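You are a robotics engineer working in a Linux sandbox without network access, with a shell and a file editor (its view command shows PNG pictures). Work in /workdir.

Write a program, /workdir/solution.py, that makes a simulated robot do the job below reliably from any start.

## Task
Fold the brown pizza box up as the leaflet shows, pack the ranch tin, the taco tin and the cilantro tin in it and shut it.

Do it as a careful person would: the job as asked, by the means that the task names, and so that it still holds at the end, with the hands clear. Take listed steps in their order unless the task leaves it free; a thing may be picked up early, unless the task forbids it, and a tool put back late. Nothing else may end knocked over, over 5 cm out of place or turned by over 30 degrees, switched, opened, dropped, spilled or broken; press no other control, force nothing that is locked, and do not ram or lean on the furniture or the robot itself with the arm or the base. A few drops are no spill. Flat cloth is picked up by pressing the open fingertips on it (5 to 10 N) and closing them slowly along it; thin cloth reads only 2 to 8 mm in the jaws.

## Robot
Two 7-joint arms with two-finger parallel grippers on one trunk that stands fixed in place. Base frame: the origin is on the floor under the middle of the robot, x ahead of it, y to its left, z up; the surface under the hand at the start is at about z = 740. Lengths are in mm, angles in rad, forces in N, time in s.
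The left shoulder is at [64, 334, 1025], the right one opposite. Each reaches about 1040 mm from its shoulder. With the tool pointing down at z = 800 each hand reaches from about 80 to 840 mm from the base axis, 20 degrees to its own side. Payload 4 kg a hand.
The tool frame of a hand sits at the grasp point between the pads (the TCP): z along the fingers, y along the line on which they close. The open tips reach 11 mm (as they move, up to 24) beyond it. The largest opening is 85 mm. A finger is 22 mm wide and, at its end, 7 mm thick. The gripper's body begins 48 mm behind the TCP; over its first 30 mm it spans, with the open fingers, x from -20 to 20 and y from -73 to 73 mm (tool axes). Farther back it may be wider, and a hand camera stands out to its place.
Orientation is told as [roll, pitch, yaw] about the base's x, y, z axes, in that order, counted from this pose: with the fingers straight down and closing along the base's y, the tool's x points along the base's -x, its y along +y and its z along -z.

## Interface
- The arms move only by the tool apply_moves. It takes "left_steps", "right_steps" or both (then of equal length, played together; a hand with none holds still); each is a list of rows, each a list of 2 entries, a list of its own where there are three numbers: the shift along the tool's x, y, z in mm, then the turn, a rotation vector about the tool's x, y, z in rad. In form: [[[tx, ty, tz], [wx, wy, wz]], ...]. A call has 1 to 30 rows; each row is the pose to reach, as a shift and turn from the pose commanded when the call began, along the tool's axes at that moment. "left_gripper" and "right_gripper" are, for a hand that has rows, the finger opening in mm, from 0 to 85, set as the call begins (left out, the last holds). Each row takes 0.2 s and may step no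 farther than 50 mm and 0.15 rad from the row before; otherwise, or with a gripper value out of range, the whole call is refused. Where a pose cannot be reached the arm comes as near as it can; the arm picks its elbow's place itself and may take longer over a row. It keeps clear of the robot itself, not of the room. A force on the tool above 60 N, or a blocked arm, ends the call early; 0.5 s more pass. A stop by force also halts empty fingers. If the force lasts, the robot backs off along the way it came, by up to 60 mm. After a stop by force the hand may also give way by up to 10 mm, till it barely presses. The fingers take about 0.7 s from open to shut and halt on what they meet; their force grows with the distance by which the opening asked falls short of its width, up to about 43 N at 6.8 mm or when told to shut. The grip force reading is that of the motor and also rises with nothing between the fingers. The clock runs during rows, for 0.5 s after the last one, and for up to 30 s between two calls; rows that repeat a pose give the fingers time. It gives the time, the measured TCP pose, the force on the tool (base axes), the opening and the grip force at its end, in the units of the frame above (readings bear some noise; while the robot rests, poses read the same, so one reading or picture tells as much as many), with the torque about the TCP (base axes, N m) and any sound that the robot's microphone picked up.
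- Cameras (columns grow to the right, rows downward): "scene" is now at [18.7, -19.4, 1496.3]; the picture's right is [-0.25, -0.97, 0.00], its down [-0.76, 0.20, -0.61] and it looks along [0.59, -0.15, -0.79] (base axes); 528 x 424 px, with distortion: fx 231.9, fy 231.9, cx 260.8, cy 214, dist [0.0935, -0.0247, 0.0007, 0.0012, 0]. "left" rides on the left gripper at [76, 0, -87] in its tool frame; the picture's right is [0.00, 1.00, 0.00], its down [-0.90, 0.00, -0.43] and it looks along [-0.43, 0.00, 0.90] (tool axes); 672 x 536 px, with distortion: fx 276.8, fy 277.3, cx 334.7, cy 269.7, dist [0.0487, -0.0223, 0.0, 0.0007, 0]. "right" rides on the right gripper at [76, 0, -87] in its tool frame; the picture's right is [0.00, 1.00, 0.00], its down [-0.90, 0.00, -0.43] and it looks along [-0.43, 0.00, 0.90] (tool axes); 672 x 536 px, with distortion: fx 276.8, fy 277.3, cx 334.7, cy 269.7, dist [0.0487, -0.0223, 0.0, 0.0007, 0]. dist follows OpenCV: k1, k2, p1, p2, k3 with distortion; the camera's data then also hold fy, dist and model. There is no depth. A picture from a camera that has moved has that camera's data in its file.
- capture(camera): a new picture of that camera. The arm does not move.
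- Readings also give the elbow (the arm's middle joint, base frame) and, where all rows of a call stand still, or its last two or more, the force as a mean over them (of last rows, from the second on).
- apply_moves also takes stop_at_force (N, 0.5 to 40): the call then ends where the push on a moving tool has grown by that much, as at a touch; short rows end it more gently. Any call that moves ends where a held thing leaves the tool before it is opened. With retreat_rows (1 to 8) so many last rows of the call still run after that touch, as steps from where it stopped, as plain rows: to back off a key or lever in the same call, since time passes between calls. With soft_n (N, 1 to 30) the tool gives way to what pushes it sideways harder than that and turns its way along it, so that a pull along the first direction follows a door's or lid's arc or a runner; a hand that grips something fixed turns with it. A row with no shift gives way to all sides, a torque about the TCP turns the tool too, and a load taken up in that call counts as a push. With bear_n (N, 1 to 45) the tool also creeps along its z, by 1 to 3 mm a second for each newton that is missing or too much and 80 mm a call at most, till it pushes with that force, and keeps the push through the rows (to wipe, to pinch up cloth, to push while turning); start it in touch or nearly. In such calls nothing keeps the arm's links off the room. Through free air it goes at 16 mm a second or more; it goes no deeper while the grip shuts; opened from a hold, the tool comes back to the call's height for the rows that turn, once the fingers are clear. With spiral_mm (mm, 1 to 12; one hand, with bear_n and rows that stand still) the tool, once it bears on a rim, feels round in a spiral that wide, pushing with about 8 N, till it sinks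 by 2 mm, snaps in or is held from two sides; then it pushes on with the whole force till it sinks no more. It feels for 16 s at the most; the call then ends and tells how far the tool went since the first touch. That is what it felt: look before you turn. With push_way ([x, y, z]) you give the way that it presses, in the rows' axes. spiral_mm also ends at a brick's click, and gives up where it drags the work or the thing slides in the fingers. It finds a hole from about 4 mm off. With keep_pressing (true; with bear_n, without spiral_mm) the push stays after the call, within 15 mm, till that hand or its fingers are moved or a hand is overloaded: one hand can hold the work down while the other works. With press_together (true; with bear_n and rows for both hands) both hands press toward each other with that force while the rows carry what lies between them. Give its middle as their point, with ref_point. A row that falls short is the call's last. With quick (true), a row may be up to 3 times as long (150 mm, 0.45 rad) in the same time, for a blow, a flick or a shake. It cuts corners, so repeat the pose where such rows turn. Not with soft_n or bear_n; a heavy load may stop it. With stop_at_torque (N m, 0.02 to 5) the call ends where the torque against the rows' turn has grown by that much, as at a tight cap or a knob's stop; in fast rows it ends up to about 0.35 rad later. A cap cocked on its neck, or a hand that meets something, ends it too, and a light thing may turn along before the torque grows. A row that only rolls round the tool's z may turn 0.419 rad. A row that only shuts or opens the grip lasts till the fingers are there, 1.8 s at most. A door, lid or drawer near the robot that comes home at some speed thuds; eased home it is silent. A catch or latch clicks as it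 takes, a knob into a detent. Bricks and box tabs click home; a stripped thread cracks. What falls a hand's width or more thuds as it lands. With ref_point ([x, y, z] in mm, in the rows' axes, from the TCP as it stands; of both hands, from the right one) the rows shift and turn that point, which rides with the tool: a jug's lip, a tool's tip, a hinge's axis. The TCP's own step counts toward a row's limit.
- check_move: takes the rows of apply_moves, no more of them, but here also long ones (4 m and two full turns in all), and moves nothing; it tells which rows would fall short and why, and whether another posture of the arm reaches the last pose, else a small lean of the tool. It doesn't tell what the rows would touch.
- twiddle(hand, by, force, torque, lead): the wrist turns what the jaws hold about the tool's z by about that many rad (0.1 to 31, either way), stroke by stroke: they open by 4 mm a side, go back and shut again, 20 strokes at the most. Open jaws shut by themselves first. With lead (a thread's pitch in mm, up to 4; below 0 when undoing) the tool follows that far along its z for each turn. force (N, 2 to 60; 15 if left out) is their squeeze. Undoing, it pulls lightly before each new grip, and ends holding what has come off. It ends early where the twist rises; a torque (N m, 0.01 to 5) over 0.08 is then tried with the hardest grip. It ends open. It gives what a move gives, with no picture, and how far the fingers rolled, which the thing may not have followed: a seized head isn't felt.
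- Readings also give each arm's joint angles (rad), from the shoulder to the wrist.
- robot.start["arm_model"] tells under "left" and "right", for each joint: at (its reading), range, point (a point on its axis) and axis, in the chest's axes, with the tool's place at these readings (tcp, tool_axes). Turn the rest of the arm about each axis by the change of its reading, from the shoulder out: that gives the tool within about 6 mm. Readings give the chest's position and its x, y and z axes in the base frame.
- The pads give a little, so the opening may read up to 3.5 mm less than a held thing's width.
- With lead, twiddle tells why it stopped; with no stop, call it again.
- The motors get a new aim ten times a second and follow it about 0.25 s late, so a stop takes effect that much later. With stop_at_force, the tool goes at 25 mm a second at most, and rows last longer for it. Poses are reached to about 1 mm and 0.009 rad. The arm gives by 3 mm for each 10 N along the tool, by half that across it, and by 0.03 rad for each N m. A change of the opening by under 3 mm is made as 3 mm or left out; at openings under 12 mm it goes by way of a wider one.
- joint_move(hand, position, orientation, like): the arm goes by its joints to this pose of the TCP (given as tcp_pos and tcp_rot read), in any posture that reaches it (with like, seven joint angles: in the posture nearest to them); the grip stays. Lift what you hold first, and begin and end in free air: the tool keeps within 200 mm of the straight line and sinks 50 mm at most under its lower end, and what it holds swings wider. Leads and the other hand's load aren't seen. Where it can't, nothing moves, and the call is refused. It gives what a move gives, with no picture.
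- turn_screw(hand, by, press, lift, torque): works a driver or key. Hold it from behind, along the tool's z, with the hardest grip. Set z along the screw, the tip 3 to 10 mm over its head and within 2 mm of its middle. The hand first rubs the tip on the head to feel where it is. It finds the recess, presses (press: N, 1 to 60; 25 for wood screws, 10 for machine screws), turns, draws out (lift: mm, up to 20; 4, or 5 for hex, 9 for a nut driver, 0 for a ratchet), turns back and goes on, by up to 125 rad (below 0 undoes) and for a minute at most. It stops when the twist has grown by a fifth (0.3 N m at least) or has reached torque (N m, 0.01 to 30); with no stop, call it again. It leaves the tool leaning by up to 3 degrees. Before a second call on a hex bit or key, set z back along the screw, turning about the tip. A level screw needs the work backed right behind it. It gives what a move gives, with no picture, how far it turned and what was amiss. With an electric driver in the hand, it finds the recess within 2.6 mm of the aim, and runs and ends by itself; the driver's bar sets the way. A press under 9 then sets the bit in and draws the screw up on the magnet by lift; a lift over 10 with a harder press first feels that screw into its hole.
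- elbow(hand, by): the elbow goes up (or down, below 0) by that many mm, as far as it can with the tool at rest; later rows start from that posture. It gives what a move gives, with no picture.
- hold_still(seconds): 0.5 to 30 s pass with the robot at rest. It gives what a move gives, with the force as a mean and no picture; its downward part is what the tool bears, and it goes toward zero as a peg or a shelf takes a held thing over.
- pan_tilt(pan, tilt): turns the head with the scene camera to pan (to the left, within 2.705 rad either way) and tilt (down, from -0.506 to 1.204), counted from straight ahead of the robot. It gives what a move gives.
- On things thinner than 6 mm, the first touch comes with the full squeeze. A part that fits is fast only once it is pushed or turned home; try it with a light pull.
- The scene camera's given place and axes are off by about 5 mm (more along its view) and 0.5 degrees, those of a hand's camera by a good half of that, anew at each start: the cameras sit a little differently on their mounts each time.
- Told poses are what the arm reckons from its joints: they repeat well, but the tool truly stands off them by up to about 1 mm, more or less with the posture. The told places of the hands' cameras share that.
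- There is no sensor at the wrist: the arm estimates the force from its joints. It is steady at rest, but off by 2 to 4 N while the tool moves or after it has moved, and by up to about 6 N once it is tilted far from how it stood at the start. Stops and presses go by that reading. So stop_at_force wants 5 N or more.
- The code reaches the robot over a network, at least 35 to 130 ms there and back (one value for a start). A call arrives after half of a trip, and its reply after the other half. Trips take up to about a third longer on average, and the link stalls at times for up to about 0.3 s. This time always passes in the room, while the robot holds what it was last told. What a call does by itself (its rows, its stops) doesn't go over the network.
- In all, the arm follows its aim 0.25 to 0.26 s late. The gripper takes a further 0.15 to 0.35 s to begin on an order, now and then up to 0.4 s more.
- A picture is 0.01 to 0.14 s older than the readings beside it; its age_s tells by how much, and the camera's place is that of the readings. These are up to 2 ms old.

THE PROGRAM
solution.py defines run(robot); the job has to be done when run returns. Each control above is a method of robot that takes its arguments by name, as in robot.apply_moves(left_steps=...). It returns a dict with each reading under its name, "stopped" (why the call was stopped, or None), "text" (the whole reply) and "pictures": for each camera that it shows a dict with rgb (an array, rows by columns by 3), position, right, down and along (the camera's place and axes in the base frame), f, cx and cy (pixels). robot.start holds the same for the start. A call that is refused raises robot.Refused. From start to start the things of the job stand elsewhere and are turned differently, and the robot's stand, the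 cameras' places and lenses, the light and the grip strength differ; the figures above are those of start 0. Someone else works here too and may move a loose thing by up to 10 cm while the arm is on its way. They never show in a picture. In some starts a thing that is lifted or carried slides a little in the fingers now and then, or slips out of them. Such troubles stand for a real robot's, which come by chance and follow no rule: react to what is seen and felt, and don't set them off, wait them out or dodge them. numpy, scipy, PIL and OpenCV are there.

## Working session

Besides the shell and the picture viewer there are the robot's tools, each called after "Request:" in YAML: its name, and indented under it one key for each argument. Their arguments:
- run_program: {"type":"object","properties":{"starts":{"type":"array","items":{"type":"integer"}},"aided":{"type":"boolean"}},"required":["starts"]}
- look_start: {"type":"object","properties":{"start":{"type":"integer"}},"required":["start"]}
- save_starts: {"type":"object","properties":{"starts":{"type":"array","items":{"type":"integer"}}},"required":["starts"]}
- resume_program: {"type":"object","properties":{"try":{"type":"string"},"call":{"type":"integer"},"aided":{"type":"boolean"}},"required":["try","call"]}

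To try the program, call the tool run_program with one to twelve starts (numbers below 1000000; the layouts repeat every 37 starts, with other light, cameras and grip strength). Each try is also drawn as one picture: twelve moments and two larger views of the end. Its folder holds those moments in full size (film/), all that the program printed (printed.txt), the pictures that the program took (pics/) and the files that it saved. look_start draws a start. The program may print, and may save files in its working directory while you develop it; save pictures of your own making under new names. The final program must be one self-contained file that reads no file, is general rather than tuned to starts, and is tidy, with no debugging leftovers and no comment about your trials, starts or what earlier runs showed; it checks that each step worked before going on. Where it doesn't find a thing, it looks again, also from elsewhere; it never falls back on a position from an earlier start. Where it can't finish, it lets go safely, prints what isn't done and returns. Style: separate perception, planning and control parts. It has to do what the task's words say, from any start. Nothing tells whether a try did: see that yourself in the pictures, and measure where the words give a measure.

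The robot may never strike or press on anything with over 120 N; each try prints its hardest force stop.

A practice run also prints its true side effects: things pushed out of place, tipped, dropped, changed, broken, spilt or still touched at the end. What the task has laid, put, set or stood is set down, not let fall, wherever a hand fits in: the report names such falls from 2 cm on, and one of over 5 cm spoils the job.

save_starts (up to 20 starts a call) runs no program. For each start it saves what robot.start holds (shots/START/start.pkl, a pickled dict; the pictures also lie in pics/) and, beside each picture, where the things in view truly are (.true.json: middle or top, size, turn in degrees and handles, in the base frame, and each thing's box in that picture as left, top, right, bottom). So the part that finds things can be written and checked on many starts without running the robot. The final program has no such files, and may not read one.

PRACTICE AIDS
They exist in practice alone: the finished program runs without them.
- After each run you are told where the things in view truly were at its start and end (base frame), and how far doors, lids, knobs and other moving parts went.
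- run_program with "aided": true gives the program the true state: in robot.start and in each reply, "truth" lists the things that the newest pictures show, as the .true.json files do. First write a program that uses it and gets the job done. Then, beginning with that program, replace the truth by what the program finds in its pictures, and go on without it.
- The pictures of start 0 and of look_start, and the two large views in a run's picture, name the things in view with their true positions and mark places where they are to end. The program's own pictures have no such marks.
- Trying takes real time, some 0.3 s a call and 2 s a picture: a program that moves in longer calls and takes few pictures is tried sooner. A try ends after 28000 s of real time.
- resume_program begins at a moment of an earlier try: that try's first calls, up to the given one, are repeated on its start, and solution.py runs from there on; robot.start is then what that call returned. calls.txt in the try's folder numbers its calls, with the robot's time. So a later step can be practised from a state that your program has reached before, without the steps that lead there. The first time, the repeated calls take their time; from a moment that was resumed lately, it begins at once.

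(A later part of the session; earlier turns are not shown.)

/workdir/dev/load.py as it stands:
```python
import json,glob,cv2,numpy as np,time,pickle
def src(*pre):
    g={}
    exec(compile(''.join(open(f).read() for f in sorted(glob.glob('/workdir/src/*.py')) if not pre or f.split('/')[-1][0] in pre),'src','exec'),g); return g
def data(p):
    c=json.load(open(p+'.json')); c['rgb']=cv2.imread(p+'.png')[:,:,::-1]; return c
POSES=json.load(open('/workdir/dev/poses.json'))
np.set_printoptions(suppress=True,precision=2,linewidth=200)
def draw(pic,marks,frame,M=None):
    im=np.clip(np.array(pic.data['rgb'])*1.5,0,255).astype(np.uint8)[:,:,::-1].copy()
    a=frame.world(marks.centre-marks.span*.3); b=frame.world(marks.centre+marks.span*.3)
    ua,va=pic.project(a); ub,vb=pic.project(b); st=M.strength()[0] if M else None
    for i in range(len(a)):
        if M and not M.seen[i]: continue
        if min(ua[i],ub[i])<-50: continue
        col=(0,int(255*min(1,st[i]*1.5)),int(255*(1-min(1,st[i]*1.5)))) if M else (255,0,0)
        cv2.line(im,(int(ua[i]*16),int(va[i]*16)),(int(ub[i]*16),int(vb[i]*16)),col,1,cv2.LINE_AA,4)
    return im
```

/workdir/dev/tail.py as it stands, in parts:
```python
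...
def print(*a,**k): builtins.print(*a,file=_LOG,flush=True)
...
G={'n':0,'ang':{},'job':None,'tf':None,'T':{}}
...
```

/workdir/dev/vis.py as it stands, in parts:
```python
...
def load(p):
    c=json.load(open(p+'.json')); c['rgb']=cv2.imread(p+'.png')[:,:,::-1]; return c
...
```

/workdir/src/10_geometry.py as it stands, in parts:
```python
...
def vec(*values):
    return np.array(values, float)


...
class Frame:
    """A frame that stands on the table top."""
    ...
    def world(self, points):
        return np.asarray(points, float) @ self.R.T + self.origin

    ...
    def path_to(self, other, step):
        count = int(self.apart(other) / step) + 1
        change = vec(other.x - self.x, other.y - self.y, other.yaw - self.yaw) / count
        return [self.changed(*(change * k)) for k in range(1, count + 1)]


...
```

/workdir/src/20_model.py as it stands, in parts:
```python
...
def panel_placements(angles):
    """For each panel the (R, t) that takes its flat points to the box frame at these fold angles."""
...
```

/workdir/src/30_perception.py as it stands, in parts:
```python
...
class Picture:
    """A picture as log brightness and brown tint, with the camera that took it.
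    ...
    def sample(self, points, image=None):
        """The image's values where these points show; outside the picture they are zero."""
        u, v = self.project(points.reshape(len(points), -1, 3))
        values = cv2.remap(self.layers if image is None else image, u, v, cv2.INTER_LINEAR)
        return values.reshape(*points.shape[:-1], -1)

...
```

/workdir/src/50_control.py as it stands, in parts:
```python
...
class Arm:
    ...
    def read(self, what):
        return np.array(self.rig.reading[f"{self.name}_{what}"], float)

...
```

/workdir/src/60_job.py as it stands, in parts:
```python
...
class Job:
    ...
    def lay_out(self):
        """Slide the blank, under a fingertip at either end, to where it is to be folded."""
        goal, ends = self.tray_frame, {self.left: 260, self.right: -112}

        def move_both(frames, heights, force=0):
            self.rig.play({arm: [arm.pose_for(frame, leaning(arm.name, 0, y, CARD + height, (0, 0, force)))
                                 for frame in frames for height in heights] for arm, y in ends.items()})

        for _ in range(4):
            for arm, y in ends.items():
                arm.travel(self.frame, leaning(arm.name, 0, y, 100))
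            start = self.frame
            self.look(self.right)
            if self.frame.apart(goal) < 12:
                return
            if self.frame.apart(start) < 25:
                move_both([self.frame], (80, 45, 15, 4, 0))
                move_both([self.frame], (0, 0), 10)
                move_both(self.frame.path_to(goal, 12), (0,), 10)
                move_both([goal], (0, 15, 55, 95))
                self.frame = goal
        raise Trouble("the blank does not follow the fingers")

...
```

View /workdir/v/a.png

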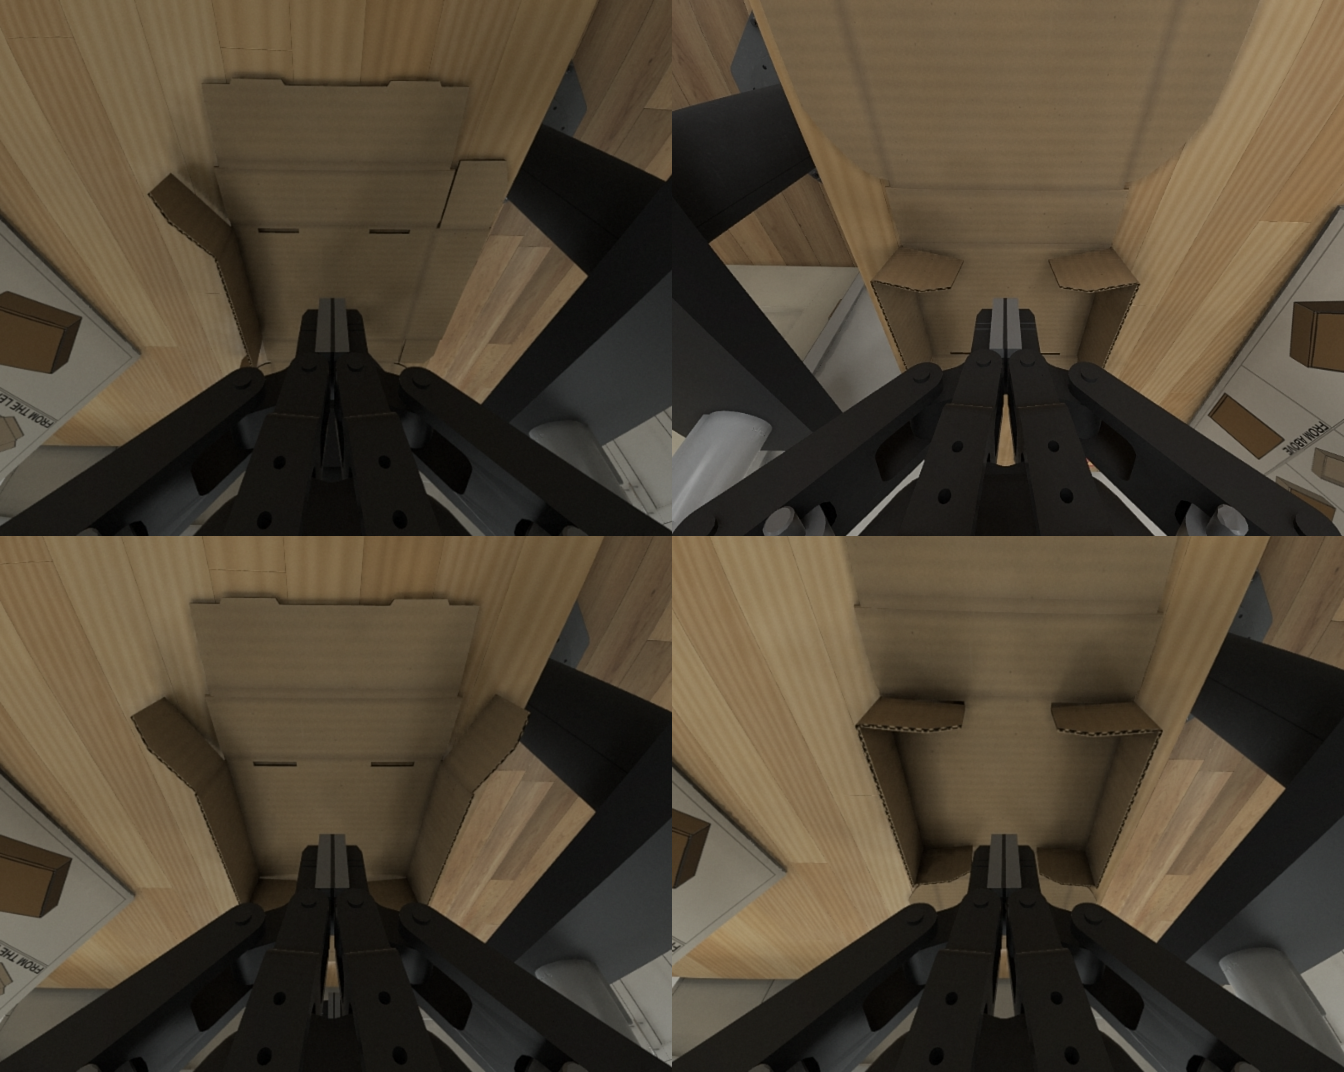

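```bash
cd /workdir; cat >> dev/load.py <<'EOF'
KEY=lambda n:n.replace('far','right').replace('near','left').replace('wing','lid wing').replace('flap','lid flap')
def looks(run):
    """(picture path, call number, fit record) for each capture of a run"""
    caps=[int(l.split()[0]) for l in open(run+'/calls.txt') if 'capture' in l]
    pics=[p[:-4] for p in sorted(glob.glob(run+'/pics/*.png')) if not p.split('/')[-1].startswith('000')]
    recs={}
    for l in open(run+'/fits.jsonl'):
        r=json.loads(l); recs.setdefault(r['n'],r)
    return [(p,n,recs[n]) for p,n in zip(pics[::-1],caps[::-1]) if n in recs][::-1]
def true_angles(g,r): return {n:r['true'][KEY(n)] for n in g['PANELS'] if KEY(n) in r['true']}
EOF
cat > dev/p5.py <<'EOF'
from load import *
g=src('1','2','3'); globals().update({k:v for k,v in g.items() if k[0]!='_'})
rows=[]
for run in sorted(glob.glob('/workdir/runs/051*')):
  for p,n,r in looks(run)[-3:]:
    A=true_angles(g,r); F=Frame(*r['tf']); pic=Picture(data(p),np.array(r['mount'])); P=panel_placements(A)
    for name in ('far side','near side'):
        if A[name]<30: continue
        R,t=P[name]; sx=1 if name[0]=='f' else -1
        pts=np.array([[R@vec(sx*141,y,1.5+z)+t for y in np.arange(-83,83,.25)] for z in np.arange(-6,6,.25)])
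        im=pic.sample(F.world(pts))[...,0]; rows.append(im)
        prof=im[18:30].mean(0); sp=np.abs(np.fft.rfft((prof-gaussian_filter1d(prof,20))*np.hanning(len(prof)),4096)); k=sp[40:].argmax()+40
        print(p[-22:],name,'period',4096*.25/k,'amp',sp[k]/len(prof)*4)
cv2.imwrite('/workdir/v/a.png',np.clip(np.exp(np.vstack(rows))*2,0,255))
EOF
cd dev; python3 p5.py
```

```text
_start0/pics/179_right far side period 7.641791044776119 amp 0.1672166628255324
_start0/pics/179_right near side period 7.5851851851851855 amp 0.14130777303341502
_start0/pics/182_right far side period 7.641791044776119 amp 0.10902861153991365
_start0/pics/182_right near side period 7.5851851851851855 amp 0.1198725636579529
_start0/pics/198_right far side period 7.641791044776119 amp 0.17562310222232136
_start0/pics/198_right near side period 7.641791044776119 amp 0.12342543957821259
1_start3/pics/133_left far side period 7.529411764705882 amp 0.039257081717713874
1_start3/pics/133_left near side period 7.474452554744525 amp 0.02279956630344106
_start3/pics/136_right far side period 7.641791044776119 amp 0.04666816914451246
_start3/pics/136_right near side period 7.5851851851851855 amp 0.03349756740060117
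_start3/pics/156_right far side period 7.641791044776119 amp 0.0851638116742473
_start3/pics/156_right near side period 7.5851851851851855 amp 0.05753252627846419
1_start5/pics/119_left far side period 7.641791044776119 amp 0.06335210704651795
1_start5/pics/119_left near side period 7.5851851851851855 amp 0.030012794459924413
_start5/pics/121_right far side period 7.5851851851851855 amp 0.05236587494786726
_start5/pics/121_right near side period 7.5851851851851855 amp 0.03194778227405995
_start5/pics/141_right far side period 7.641791044776119 amp 0.08665804957307854
_start5/pics/141_right near side period 7.5851851851851855 amp 0.13405332300185746[ WARN:0@1.968] global loadsave.cpp:1063 imwrite_ Unsupported depth image for selected encoder is fallbacked to CV_8U.
```

View /workdir/v/a.png

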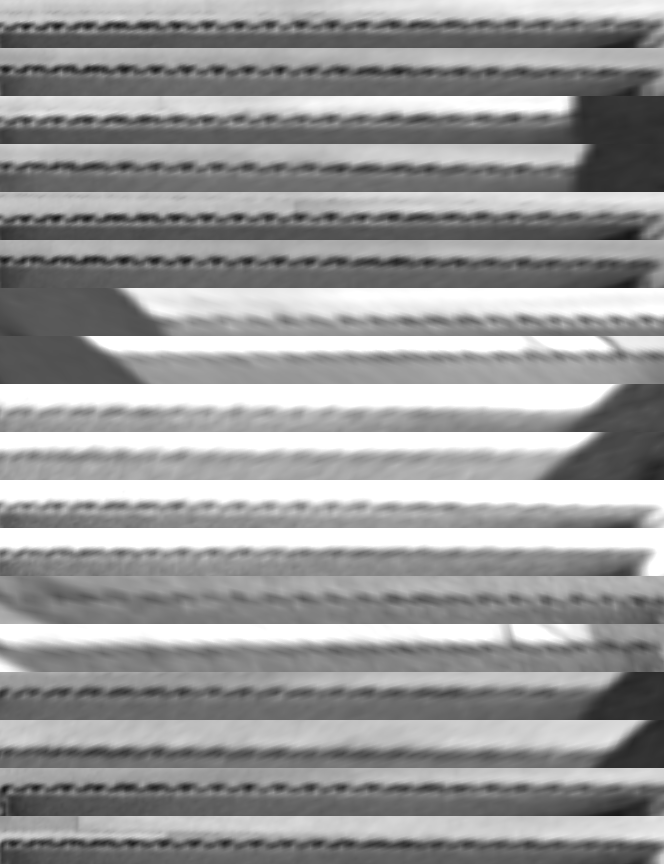

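```bash
cd /workdir; python3 - <<'EOF'
p='src/60_job.py'; s=open(p).read()
s=s.replace('''        for _ in range(4):
            for arm, y in ends.items():''','''        for _ in range(6):
            for arm, y in ends.items():''')
s=s.replace("self.frame.path_to(goal, 12)","self.frame.path_to(goal, 25)")
s=s.replace('''                move_both([goal], (0, 15, 55, 95))
                self.frame = goal
''','''                move_both([goal], (0, 15, 55, 95))
                self.frame = goal
''')
open(p,'w').write(s)
EOF
cat > dev/x_true.py <<'EOF'
_mf2=measure_fold
def measure_fold(picture,frame,angles,name,*a,**k):
    r=_mf2(picture,frame,angles,name,*a,**k); key=name.replace('far','right').replace('near','left').replace('wing','lid wing').replace('flap','lid flap')
    return G['T'][key]['now'],9
EOF
X=dev/x_true.py ./build dev 0 11
```

```text
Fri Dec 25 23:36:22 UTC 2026
```

Request:
run_program:
  starts: [0,5,8]
  aided: true

```text
start 0: the program ran to its end; ended at 308 s after 169 calls; force stops 0; side effects: none; picture: runs/052_start0/film.png
truly, at the start (base frame, mm): brown pizza box middle [545.0, -119.0, 741.0], turned 28.0 degrees; ranch tin middle [579.0, -451.0, 758.0], turned -95.0 degrees; brown pizza box inside top [545.0, -117.0, 743.0], turned 28.0 degrees; taco tin middle [669.0, -435.0, 758.0], turned -88.0 degrees; cilantro tin middle [759.0, -450.0, 758.0], turned -81.0 degrees; brown pizza box left lid wing middle [347.0, 24.0, 741.0], turned to 0.0 degrees (shut 90.0, open 0.0); brown pizza box left back ear middle [391.0, -77.0, 741.0], turned to 0.0 degrees (shut 90.0, open 0.0); brown pizza box lid middle [442.0, 72.0, 741.0], turned to -0.0 degrees (shut 90.0, open 0.0); brown pizza box back wall middle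 [492.0, -21.0, 741.0], turned to -0.0 degrees (shut 90.0, open 0.0); brown pizza box lid flap middle [393.0, 161.0, 741.0], turned to 0.0 degrees (shut 90.0, open 0.0); brown pizza box left front ear middle [497.0, -273.0, 741.0], turned to -0.0 degrees (shut 90.0, open 0.0); brown pizza box left side middle [443.0, -174.0, 741.0], turned to 0.0 degrees (shut 90.0, open 0.0); brown pizza box right lid wing middle [533.0, 125.0, 741.0], turned to 0.0 degrees (shut 90.0, open 0.0); brown pizza box right back ear middle [594.0, 34.0, 741.0], turned to 0.0 degrees (shut 90.0, open 0.0); seasoning board middle [669.0, -443.0, 744.0], turned -90.0 degrees; brown pizza box inner wall middle [625.0, -265.0, 741.0], turned to -0.0 degrees (shut 90.0, open 0.0)
truly, at the end (base frame, mm): brown pizza box middle [496.0, -38.0, 741.0], turned 1.0 degrees; ranch tin middle [579.0, -451.0, 758.0], turned -95.0 degrees; brown pizza box inside top [496.0, -36.0, 743.0], turned 1.0 degrees; taco tin middle [669.0, -435.0, 758.0], turned -88.0 degrees; cilantro tin middle [759.0, -450.0, 758.0], turned -81.0 degrees; brown pizza box inner wall middle [498.0, -138.0, 802.0], turned to 33.0 degrees (shut 90.0, open 0.0); brown pizza box wall top middle [499.0, -156.0, 782.0], turned to 53.9 degrees (shut 90.0, open 0.0); brown pizza box front wall middle [498.0, -141.0, 760.0], turned to 49.5 degrees (shut 90.0, open 0.0); brown pizza box right back ear middle [558.0, 43.0, 765.0], turned to 96.3 degrees (shut 90.0, open 0.0); brown pizza box right side middle [587.0, -36.0, 766.0], turned to 91.2 degrees (shut 90.0, open 0.0); brown pizza box left back ear middle [431.0, 41.0, 766.0], turned to 96.3 degrees (shut 90.0, open 0.0); brown pizza box left front ear middle [436.0, -123.0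, 766.0], turned to 89.4 degrees (shut 90.0, open 0.0); brown pizza box right front ear middle [560.0, -120.0, 765.0], turned to 89.5 degrees (shut 90.0, open 0.0); brown pizza box left side middle [405.0, -40.0, 766.0], turned to 90.0 degrees (shut 90.0, open 0.0); brown pizza box back wall middle [494.0, 73.0, 742.0], turned to 0.1 degrees (shut 90.0, open 0.0); brown pizza box lid middle [492.0, 179.0, 742.0], turned to -0.1 degrees (shut 90.0, open 0.0)
truly, parts that move: brown pizza box left lid wing turns from 90 (shut) to 0 (open) degrees: 0 at the start, 0 to 0.3 on the way, 0.2 at the end; brown pizza box left back ear turns from 90 (shut) to 0 (open) degrees: 0 at the start, -59.9 to 172 on the way, 96.3 at the end; brown pizza box lid turns from 90 (shut) to 0 (open) degrees: -0 at the start, -0.3 to 0.3 on the way, -0.1 at the end; brown pizza box back wall turns from 90 (shut) to 0 (open) degrees: -0 at the start, -0.3 to 0.3 on the way, 0.1 at the end; brown pizza box lid flap turns from 90 (shut) to 0 (open) degrees: 0 at the start, 0 to 0.3 on the way, 0.3 at the end; brown pizza box left front ear turns from 90 (shut) to 0 (open) degrees: -0 at the start, -60 to 171.7 on the way, 89.4 at the end; brown pizza box left side turns from 90 (shut) to 0 (open) degrees: 0 at the start, 0 to 155.1 on the way, 90 at the end; brown pizza box right lid wing turns from 90 (shut) to 0 (open) degrees: 0 at the start, 0 to 0.5 on the way, 0.4 at the end

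start 5: the program ran to its end; ended at 306 s after 160 calls; force stops 0; side effects: none; picture: runs/052_start5/film.png
truly, at the start (base frame, mm): brown pizza box middle [653.0, -82.0, 741.0], turned 0.0 degrees; ranch tin middle [778.0, -385.0, 758.0], turned 121.0 degrees; brown pizza box inside top [653.0, -81.0, 743.0], turned 0.0 degrees; taco tin middle [715.0, -451.0, 758.0], turned 128.0 degrees; cilantro tin middle [633.0, -491.0, 758.0], turned 135.0 degrees; seasoning board middle [710.0, -444.0, 744.0], turned 126.0 degrees; brown pizza box left back ear middle [537.0, 28.0, 741.0], turned to 0.0 degrees (shut 90.0, open 0.0); brown pizza box left lid wing middle [546.0, 138.0, 741.0], turned to 0.0 degrees (shut 90.0, open 0.0); brown pizza box back wall middle [653.0, 29.0, 741.0], turned to -0.0 degrees (shut 90.0, open 0.0); brown pizza box left side middle [537.0, -83.0, 741.0], turned to 0.0 degrees (shut 90.0, open 0.0); brown pizza box lid middle [652.0, 135.0, 741.0], turned to 0.0 degrees (shut 90.0, open 0.0); brown pizza box lid flap middle [652.0, 236.0, 741.0], turned to 0.0 degrees (shut 90.0, open 0.0); brown pizza box inner wall middle [654.0, -249.0, 741.0], turned to 0.0 degrees (shut 90.0, open 0.0); brown pizza box right back ear middle [769.0, 29.0, 741.0], turned to 0.0 degrees (shut 90.0, open 0.0); brown pizza box right lid wing middle [758.0, 138.0, 741.0], turned to 0.0 degrees (shut 90.0, open 0.0); brown pizza box left front ear middle [538.0, -195.0, 741.0], turned to -0.0 degrees (shut 90.0, open 0.0)
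truly, at the end (base frame, mm): brown pizza box middle [589.0, -41.0, 741.0], turned -1.0 degrees; ranch tin middle [778.0, -385.0, 758.0], turned 121.0 degrees; brown pizza box inside top [589.0, -40.0, 743.0], turned -1.0 degrees; taco tin middle [715.0, -451.0, 758.0], turned 128.0 degrees; cilantro tin middle [633.0, -491.0, 758.0], turned 135.0 degrees; brown pizza box inner wall middle [586.0, -202.0, 760.0], turned to 8.0 degrees (shut 90.0, open 0.0); brown pizza box right back ear middle [654.0, 37.0, 765.0], turned to 96.6 degrees (shut 90.0, open 0.0); brown pizza box right side middle [679.0, -43.0, 766.0], turned to 91.9 degrees (shut 90.0, open 0.0); brown pizza box wall top middle [586.0, -180.0, 744.0], turned to 28.4 degrees (shut 90.0, open 0.0); brown pizza box left back ear middle [526.0, 39.0, 766.0], turned to 98.0 degrees (shut 90.0, open 0.0); brown pizza box front wall middle [587.0, -153.0, 742.0], turned to 0.9 degrees (shut 90.0, open 0.0); brown pizza box right front ear middle [649.0, -123.0, 765.0], turned to 95.0 degrees (shut 90.0, open 0.0); brown pizza box left side middle [497.0, -40.0, 766.0], turned to 90.2 degrees (shut 90.0, open 0.0); brown pizza box left front ear middle [525.0, -122.0, 766.0], turned to 92.5 degrees (shut 90.0, open 0.0); brown pizza box back wall middle [591.0, 70.0, 742.0], turned to 0.0 degrees (shut 90.0, open 0.0); brown pizza box lid middle [593.0, 176.0, 742.0], turned to -0.0 degrees (shut 90.0, open 0.0)
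truly, parts that move: brown pizza box left back ear turns from 90 (shut) to 0 (open) degrees: 0 at the start, -60.3 to 172 on the way, 98 at the end; brown pizza box left lid wing turns from 90 (shut) to 0 (open) degrees: 0 at the start, 0 to 0.5 on the way, 0.4 at the end; brown pizza box back wall turns from 90 (shut) to 0 (open) degrees: -0 at the start, -0.3 to 0.3 on the way, 0 at the end; brown pizza box left side turns from 90 (shut) to 0 (open) degrees: 0 at the start, 0 to 155.3 on the way, 90.2 at the end; brown pizza box lid turns from 90 (shut) to 0 (open) degrees: 0 at the start, -0.3 to 0.2 on the way, -0 at the end; brown pizza box lid flap turns from 90 (shut) to 0 (open) degrees: 0 at the start, 0 to 0.2 on the way, 0.2 at the end; brown pizza box inner wall turns from 90 (shut) to 0 (open) degrees: 0 at the start, 0 to 21.8 on the way, 8 at the end; brown pizza box right back ear turns from 90 (shut) to 0 (open) degrees: 0 at the start, -68.9 to 172 on the way, 96.6 at the end

start 8: the program ran to its end; ended at 452 s after 279 calls; force stops 0; side effects: none; picture: runs/052_start8/film.png
truly, at the start (base frame, mm): brown pizza box middle [417.0, -14.0, 741.0], turned 23.0 degrees; ranch tin middle [423.0, -323.0, 758.0], turned -124.0 degrees; brown pizza box inside top [416.0, -12.0, 743.0], turned 23.0 degrees; taco tin middle [510.0, -352.0, 758.0], turned -117.0 degrees; cilantro tin middle [581.0, -410.0, 758.0], turned -110.0 degrees; pizza box leaflet middle [717.0, -3.0, 873.0], turned -88.0 degrees; brown pizza box right front ear middle [568.0, -72.0, 741.0], turned to -0.0 degrees (shut 90.0, open 0.0); brown pizza box right side middle [524.0, 31.0, 741.0], turned to 0.0 degrees (shut 90.0, open 0.0); brown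 pizza box front wall middle [460.0, -116.0, 741.0], turned to -0.0 degrees (shut 90.0, open 0.0); brown pizza box left front ear middle [354.0, -162.0, 741.0], turned to -0.0 degrees (shut 90.0, open 0.0); brown pizza box wall top middle [471.0, -142.0, 741.0], turned to -0.0 degrees (shut 90.0, open 0.0); seasoning board middle [506.0, -359.0, 744.0], turned -119.0 degrees; brown pizza box inner wall middle [482.0, -167.0, 741.0], turned to 0.0 degrees (shut 90.0, open 0.0); brown pizza box right back ear middle [481.0, 133.0, 741.0], turned to 0.0 degrees (shut 90.0, open 0.0); brown pizza box back wall middle [374.0, 89.0, 741.0], turned to -0.0 degrees (shut 90.0, open 0.0); brown pizza box left side middle [310.0, -59.0, 741.0], turned to 0.0 degrees (shut 90.0, open 0.0)
truly, at the end (base frame, mm): brown pizza box middle [397.0, -62.0, 742.0], turned 0.0 degrees; ranch tin middle [423.0, -323.0, 758.0], turned -124.0 degrees; brown pizza box inside top [397.0, -61.0, 743.0], turned 0.0 degrees; taco tin middle [510.0, -352.0, 758.0], turned -117.0 degrees; cilantro tin middle [581.0, -410.0, 758.0], turned -110.0 degrees; brown pizza box left lid wing middle [290.0, 158.0, 742.0], turned to 0.3 degrees (shut 90.0, open 0.0); brown pizza box lid middle [396.0, 155.0, 741.0], turned to 0.0 degrees (shut 90.0, open 0.0); brown pizza box right lid wing middle [481.0, 159.0, 760.0], turned to 95.7 degrees (shut 90.0, open 0.0); brown pizza box back wall middle [397.0, 49.0, 742.0], turned to -0.0 degrees (shut 90.0, open 0.0); brown pizza box lid flap middle [396.0, 256.0, 742.0], turned to 0.2 degrees (shut 90.0, open 0.0); brown pizza box right back ear middle [461.0, 18.0, 765.0], turned to 96.7 degrees (shut 90.0, open 0.0); brown pizza box left back ear middle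 [333.0, 18.0, 766.0], turned to 96.2 degrees (shut 90.0, open 0.0); brown pizza box right side middle [488.0, -62.0, 766.0], turned to 91.1 degrees (shut 90.0, open 0.0); brown pizza box left side middle [306.0, -63.0, 766.0], turned to 90.2 degrees (shut 90.0, open 0.0); brown pizza box wall top middle [398.0, -146.0, 791.0], turned to 83.7 degrees (shut 90.0, open 0.0); brown pizza box inner wall middle [398.0, -142.0, 767.0], turned to 95.4 degrees (shut 90.0, open 0.0)
truly, parts that move: brown pizza box right front ear turns from 90 (shut) to 0 (open) degrees: -0 at the start, -67.8 to 171.9 on the way, 89.6 at the end; brown pizza box right side turns from 90 (shut) to 0 (open) degrees: 0 at the start, 0 to 157.8 on the way, 91.1 at the end; brown pizza box front wall turns from 90 (shut) to 0 (open) degrees: -0 at the start, -0 to 90.7 on the way, 89.5 at the end; brown pizza box left front ear turns from 90 (shut) to 0 (open) degrees: -0 at the start, -59.7 to 171.6 on the way, 89.6 at the end; brown pizza box wall top turns from 90 (shut) to 0 (open) degrees: -0 at the start, -0 to 98.5 on the way, 83.7 at the end; brown pizza box inner wall turns from 90 (shut) to 0 (open) degrees: 0 at the start, 0 to 109 on the way, 95.4 at the end; brown pizza box right back ear turns from 90 (shut) to 0 (open) degrees: 0 at the start, -67.8 to 172 on the way, 96.7 at the end; brown pizza box back wall turns from 90 (shut) to 0 (open) degrees: -0 at the start, -0.2 to 0.3 on the way, -0 at the end
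```

```bash
cd /workdir; cat > S <<'EOF'
#!/bin/bash
# ./S run start fromstep [lines] : log from a step on
awk -v s="$3" '$1=="==" && $2>=s {p=1} p' /workdir/runs/$1_start$2/log.txt | grep -v "capture" | cut -c1-${W:-170} | head -${4:-60}
EOF
chmod +x S; ./S 052 0 6 32; echo; ./S 052 5 6 22; echo; ./S 052 8 6 90 | grep -v travel
```

```text
== 6 rolling the front wall call 123
124 231.2 travel<roll_front R[-0.1 -199.7 120. ] F[0 0 -1] g0
125 234.2 __init__<roll_front L[-0.8 14.4 5.3] F[2 -6 37] g0
126 235.0 brace<__init__ L[-0.8 14.4 5.2] F[1 -2 36] g0
127 235.8 brace<roll_front L[-0.8 14.4 5.1] F[4 5 33] g0
128 238.0 raise_edge<roll_front R[-1. -195.5 -0.4] F[1 -8 3] g0
129 240.0 push_along<raise_edge R[-1.1 -194.4 -0.2] F[0 -16 2] g0
130 243.2 push_along<raise_edge R[-1.1 -183.8 32. ] F[1 -13 4] g0 top=23 in=15
131 244.8 raise_edge<roll_front R[1.9 -208.4 10.2] F[0 0 1] g0 top=7 in=1
132 248.7 roll_front R[0.4 -87.1 89.1] F[-1 -4 2] g0 fw=70 top=37 in=11
133 249.4 brace<roll_front L[-1. 14.4 5.2] F[2 -1 35] g0
134 250.8 roll_front R[-0.4 -111.8 89.1] F[-1 0 3] g0 fw=58
135 254.6 roll_front R[1.1 -69.3 34.4] F[0 -5 13] g45 fw=91 top=98 in=17
136 256.0 roll_front R[1.1 -71.1 22.2] F[1 0 6] g35 Nfe=93 Ffe=93 in=37
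137 258.0 roll_front R[0.9 -73.9 7.3] F[0 0 1] g23 Nfe=90 Ffe=90 fw=89 top=90 in=72 box(497.7,-30.7,1.3) STOP stopped in row 4 (right hand): the held thing left the tool;
Trouble with rolling the front wall: the arm was stopped (stopped in row 4 (right hand): the held thing left the tool; the commanded pose is now the measured one).
138 259.9 rise<let_go R[2.2 -73.2 130.1] F[1 -1 1] g28 fw=50 top=54 in=33 box(498.9,-36.3,1.1)
139 261.3 rise<let_go L[-1.5 14.4 129.7] F[0 -1 0] g0
== 6 rolling the front wall call 139
140 262.5 travel<roll_front R[-1.3 -200.4 119.4] F[1 0 1] g0
141 264.9 __init__<roll_front L[0.3 14.7 5.1] F[4 -7 35] g0
142 265.8 brace<__init__ L[0.4 14.6 5. ] F[2 -3 32] g0
143 266.6 brace<roll_front L[0.4 14.6 4.8] F[2 4 32] g0
144 268.8 raise_edge<roll_front R[-2.1 -193.2 -0.3] F[1 -2 2] g0
145 270.8 push_along<raise_edge R[-1.5 -164.5 -0. ] F[0 -1 0] g0
146 271.8 raise_edge<roll_front R[-1.7 -165. 45.9] F[1 0 1] g0
147 274.0 raise_edge<roll_front R[-1.2 -193.6 -0.1] F[0 -3 5] g0
148 276.0 push_along<raise_edge R[-1.6 -162.9 -0.1] F[0 -4 5] g0
149 277.0 raise_edge<roll_front R[-0.5 -164.2 46.2] F[0 -1 -1] g0
150 279.2 raise_edge<roll_front R[-1.4 -193.5 -0.2] F[0 -2 1] g0
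151 281.2 push_along<raise_edge R[-1.2 -155.3 -0. ] F[0 -2 1] g0
152 282.2 raise_edge<roll_front R[-1. -157.1 44.9] F[1 0 -1] g0

== 6 rolling the front wall call 111
112 218.6 travel<roll_front R[-0.6 -199.3 120.4] F[1 0 0] g0
113 221.6 __init__<roll_front L[0.6 13.6 5.1] F[3 -5 32] g0
114 222.5 brace<__init__ L[0.7 13.6 5.1] F[-1 -1 32] g0
115 223.3 brace<roll_front L[0.8 13.6 5. ] F[3 5 28] g0
116 225.5 raise_edge<roll_front R[-1.8 -196.4 -0. ] F[0 -9 3] g0
117 227.5 push_along<raise_edge R[-1.7 -195.4 -0. ] F[0 -16 2] g0
118 230.7 push_along<raise_edge R[-2.3 -183.3 32.6] F[0 -13 4] g0 top=21 in=21
119 233.0 raise_edge<roll_front R[2.7 -207.3 11. ] F[2 1 -1] g0 top=6 in=6
120 236.8 roll_front R[-0.3 -87.1 88.2] F[1 0 0] g0 top=8
121 237.6 brace<roll_front L[0.4 13.6 5.1] F[-1 0 32] g0
122 239.0 roll_front R[-0.7 -112.6 87.8] F[1 1 -1] g0
123 242.8 roll_front R[0.5 -70.9 29.9] F[1 -3 4] g44
124 244.2 roll_front R[-0.2 -73.3 19.5] F[1 0 0] g34
125 245.6 roll_front R[-0.6 -76.1 4.8] F[1 0 -1] g27
126 247.6 roll_front R[0.1 -79.5 5.6] F[1 1 -1] g0
Trouble with rolling the front wall: the inner wall does not go home.
127 249.8 rise<let_go R[-0.2 -79.7 128.2] F[2 0 0] g0
128 251.1 rise<let_go L[5.7 7.4 131.4] F[-1 0 -1] g0
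== 6 rolling the front wall call 128
129 252.4 travel<roll_front R[0.3 -200.7 119.5] F[1 0 -1] g0
130 254.8 __init__<roll_front L[0.2 14. 5.2] F[3 -5 31] g0

== 6 rolling the front wall call 170
172 272.6 __init__<roll_front L[-0.9 13.9 5.7] F[4 -6 35] g0
173 273.3 brace<__init__ L[-0.9 13.9 5.6] F[1 -3 33] g0
174 274.1 brace<roll_front L[-1. 13.9 5.6] F[4 3 30] g0
175 276.2 raise_edge<roll_front R[-2.2 -195.6 0.2] F[0 -7 8] g0
176 278.2 push_along<raise_edge R[-2. -194.5 -0.3] F[-1 -16 8] g0
177 281.4 push_along<raise_edge R[-2.3 -184.6 30.5] F[-2 -11 3] g0 fw=2 top=19 in=15
178 282.7 raise_edge<roll_front R[-0.7 -204.3 8.9] F[1 2 2] g0 fw=-0 top=5 in=1
179 286.5 roll_front R[1.1 -88.1 90.6] F[-2 0 3] g0 fw=72 top=32 in=11
180 287.2 brace<roll_front L[-1.4 14.6 5.6] F[1 -1 34] g0
181 288.6 roll_front R[0.6 -111.8 90. ] F[0 1 4] g0 fw=59
182 292.4 roll_front R[0.9 -69.2 34. ] F[-1 0 10] g46 fw=91 top=98 in=18
183 293.7 roll_front R[1. -71.4 22.8] F[1 3 7] g35 Nfe=92 Ffe=93 in=39
184 295.1 roll_front R[1.4 -73.5 7.7] F[1 1 7] g28 in=58
185 297.0 roll_front R[1.2 -78.3 8.1] F[1 2 5] g19 Nfe=90 Ffe=90 fw=89 top=80 in=88
186 299.0 roll_front R[1.1 -82.9 8.2] F[3 -4 4] g9 fw=90 top=71 in=109
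187 300.1 roll_front R[1.1 -82.9 8.2] F[3 4 0] g9
188 301.7 release<roll_front L[-0.5 14.2 91.4] F[-1 1 0] g0
191 305.9 roll_front R[1.2 -134.7 10. ] F[1 3 1] g9 box(400.9,-60.1,0.3)
192 308.2 grip<roll_front R[0.7 -83.5 10.5] F[1 2 2] g30 top=75 in=104
193 309.5 roll_front R[1.5 -83.8 101.2] F[0 1 -1] g30
== 7 locking the front wall call 193
    fit (400.6,-61.1,-0.1) err(-0.7,-0.2,0.0) q0.76 s81
196 316.7 lock_front R[1.1 -88.4 112.7] F[0 0 0] g0 top=84 in=95 heard: click, click
== 8 folding the wings and the flap call 196
    fit (402.7,-60.4,-0.3) err(1.4,0.5,-0.1) q0.74 s8
    fit (402.9,65.5,0.0) err(1.6,126.4,0.2) q0.28 s14
    fit (402.8,50.5,0.6) err(1.5,111.4,0.7) q0.30 s13
    fit (386.8,72.3,15.4) err(-14.5,133.2,15.5) q0.21 s11
200 320.5 look<fold_lid_edges L[-0.2 259.7 172.8] F[-1 -1 1] g0
    fit (402.5,-59.9,-0.1) err(1.2,1.0,0.1) q0.71 s26
    far wing=6 (5.3) true 0.2
    near wing=2 (6.5) true 0.2
    flap=4 (6.0) true 0.1
205 329.1 __init__<fold_lid_edges R[1.4 203.6 5.6] F[3 10 34] g0
206 329.9 brace<__init__ R[1.5 203.7 5.5] F[1 4 33] g0
207 330.6 brace<fold_lid_edges R[1.4 203.6 5.5] F[-6 5 32] g0
210 335.7 raise_edge<fold_lid_edges L[133.1 228.6 3.1] F[6 2 7] g0
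211 337.6 push_along<raise_edge L[132.1 228.4 3.2] F[16 3 8] g0
212 340.4 push_along<raise_edge L[122.9 228.5 26.2] F[12 3 2] g0 Fw=36
213 341.4 push_along<raise_edge L[120. 228.5 29.8] F[12 3 5] g0 Fw=42
214 342.9 raise_edge<fold_lid_edges L[143.7 231.1 13.6] F[0 2 2] g0 Fw=17
215 347.5 fold_lid_edges L[62.8 229. 13.1] F[3 1 6] g0 Fw=164
216 352.0 wait<fold_lid_edges hold_still L[62.3 229. 12.7] F[2 1 5] g0 R[1.1 203.5 5.3] F[-6 4 32] g0
217 354.8 fold_lid_edges L[133.9 310.3 112.6] F[-1 1 0] g0 Fw=96
218 355.6 brace<fold_lid_edges R[1.1 203.4 5.2] F[7 3 34] g0
221 364.8 raise_edge<fold_lid_edges L[-137. 228.6 39.5] F[-1 -1 2] g0 left hand out of reach, approached as far as the arm can: row 5 (row 5: joint 4 at its end (1 is at 
222 366.8 push_along<raise_edge L[-105.5 229.2 40.4] F[-2 1 0] g0
223 367.7 raise_edge<fold_lid_edges L[-106.6 228.9 86.1] F[0 0 0] g0
224 368.9 raise_edge<fold_lid_edges L[-138.7 228.6 37.6] F[-1 0 0] g0 left hand out of reach, approached as far as the arm can: row 3 (row 3: joint 4 at its end (1 is at 
225 370.8 push_along<raise_edge L[-100.7 228.5 38.9] F[0 0 0] g0
226 371.8 raise_edge<fold_lid_edges L[-100.4 228.2 84.4] F[1 0 0] g0
227 373.1 raise_edge<fold_lid_edges L[-139.7 228.5 37.2] F[0 0 1] g0 left hand out of reach, approached as far as the arm can: row 4 (row 4: joint 4 at its end (1 is at t
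228 375.1 push_along<raise_edge L[-103.4 228.4 38.5] F[-2 1 0] g0
229 376.2 raise_edge<fold_lid_edges L[-103.6 228.4 83. ] F[0 0 2] g0
Trouble with folding the wings and the flap: the edge slipped off the fingers.
230 378.5 rise<let_go R[6.9 213.7 133.3] F[0 1 2] g0
231 379.5 rise<let_go L[-102.5 228.5 130.2] F[-1 0 0] g0
== 8 folding the wings and the flap call 231
    fit (401.0,-61.1,0.1) err(0.7,0.2,0.1) q0.77 s10
    fit (462.6,33.8,-0.8) err(62.3,95.1,-0.8) q0.32 s15
    fit (462.8,33.8,-1.2) err(62.5,95.1,-1.2) q0.34 s14
    fit (391.7,60.0,13.9) err(-8.6,121.3,13.9) q0.25 s15
235 383.8 look<fold_lid_edges L[0.3 259.2 172.5] F[0 0 0] g0
    fit (402.3,-60.7,0.2) err(2.0,0.6,0.2) q0.73 s26
    far wing=94 (8.1) true 95.8
    near wing=4 (6.6) true 0.3
    flap=6 (6.2) true 0.2
240 394.0 __init__<fold_lid_edges R[0.7 204.1 5.3] F[3 9 35] g0
241 394.8 brace<__init__ R[0.7 204.1 5.2] F[1 2 33] g0
242 395.5 brace<fold_lid_edges R[0.8 204.1 5.2] F[7 1 33] g0
```

```bash
cd /workdir; python3 - <<'EOF'
import json,glob,numpy as np
rows=[]
for d in sorted(glob.glob('shots/*'),key=lambda s:int(s.split('/')[1])):
    T={}
    for f in glob.glob(d+'/pics/*.true.json')+glob.glob(d+'/*.true.json'):
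        t=json.load(open(f)); t=t['things'] if isinstance(t,dict) else t
        T.update({x['name']:x for x in t})
    b=T['brown pizza box']; l=T.get('pizza box leaflet')
    tins=[T[n+' tin']['centre'] for n in ('ranch','taco','cilantro') if n+' tin' in T]
    rows.append((b['centre'][0],d,b['centre'][1],b['yaw'],l and (l['centre'],l['yaw'],l.get('size'),l.get('tilt')),max(t[1] for t in tins)))
for r in sorted(rows)[:16]: print(r)
print(sorted(round(r[4][0][0]-r[0]) for r in rows if r[4]))
print(set(T)); print(T.get('pizza box leaflet'))
EOF
```

```text
(417.0, 'shots/8', -14.0, 23.0, ([717.0, -3.0, 873.0], -88.0, [420.0, 193.0, 265.0], 0), -323.0)
(455.0, 'shots/9', 29.0, 23.0, None, -290.0)
(462.0, 'shots/23', 31.0, -13.0, None, -295.0)
(502.0, 'shots/25', -14.0, 19.0, None, -273.0)
(507.0, 'shots/6', 13.0, -15.0, None, -305.0)
(510.0, 'shots/31', 8.0, 2.0, None, -331.0)
(517.0, 'shots/24', 32.0, -2.0, None, -328.0)
(532.0, 'shots/18', -86.0, -1.0, None, -355.0)
(538.0, 'shots/30', -70.0, 32.0, None, -343.0)
(545.0, 'shots/0', -119.0, 28.0, None, -435.0)
(548.0, 'shots/33', -45.0, -1.0, None, -379.0)
(553.0, 'shots/28', -45.0, -4.0, None, -326.0)
(564.0, 'shots/35', -59.0, -20.0, None, -358.0)
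(567.0, 'shots/26', -23.0, -8.0, None, -335.0)
(568.0, 'shots/21', 33.0, 34.0, None, -276.0)
(569.0, 'shots/27', -6.0, 3.0, None, -331.0)
[300]
{'cilantro tin', 'brown pizza box left lid wing', 'ranch tin', 'brown pizza box front wall', 'brown pizza box left side', 'brown pizza box wall top', 'brown pizza box inside', 'brown pizza box left front ear', 'seasoning board', 'brown pizza box left back ear', 'brown pizza box', 'brown pizza box back wall', 'brown pizza box lid', 'brown pizza box inner wall', 'taco tin'}
None
```

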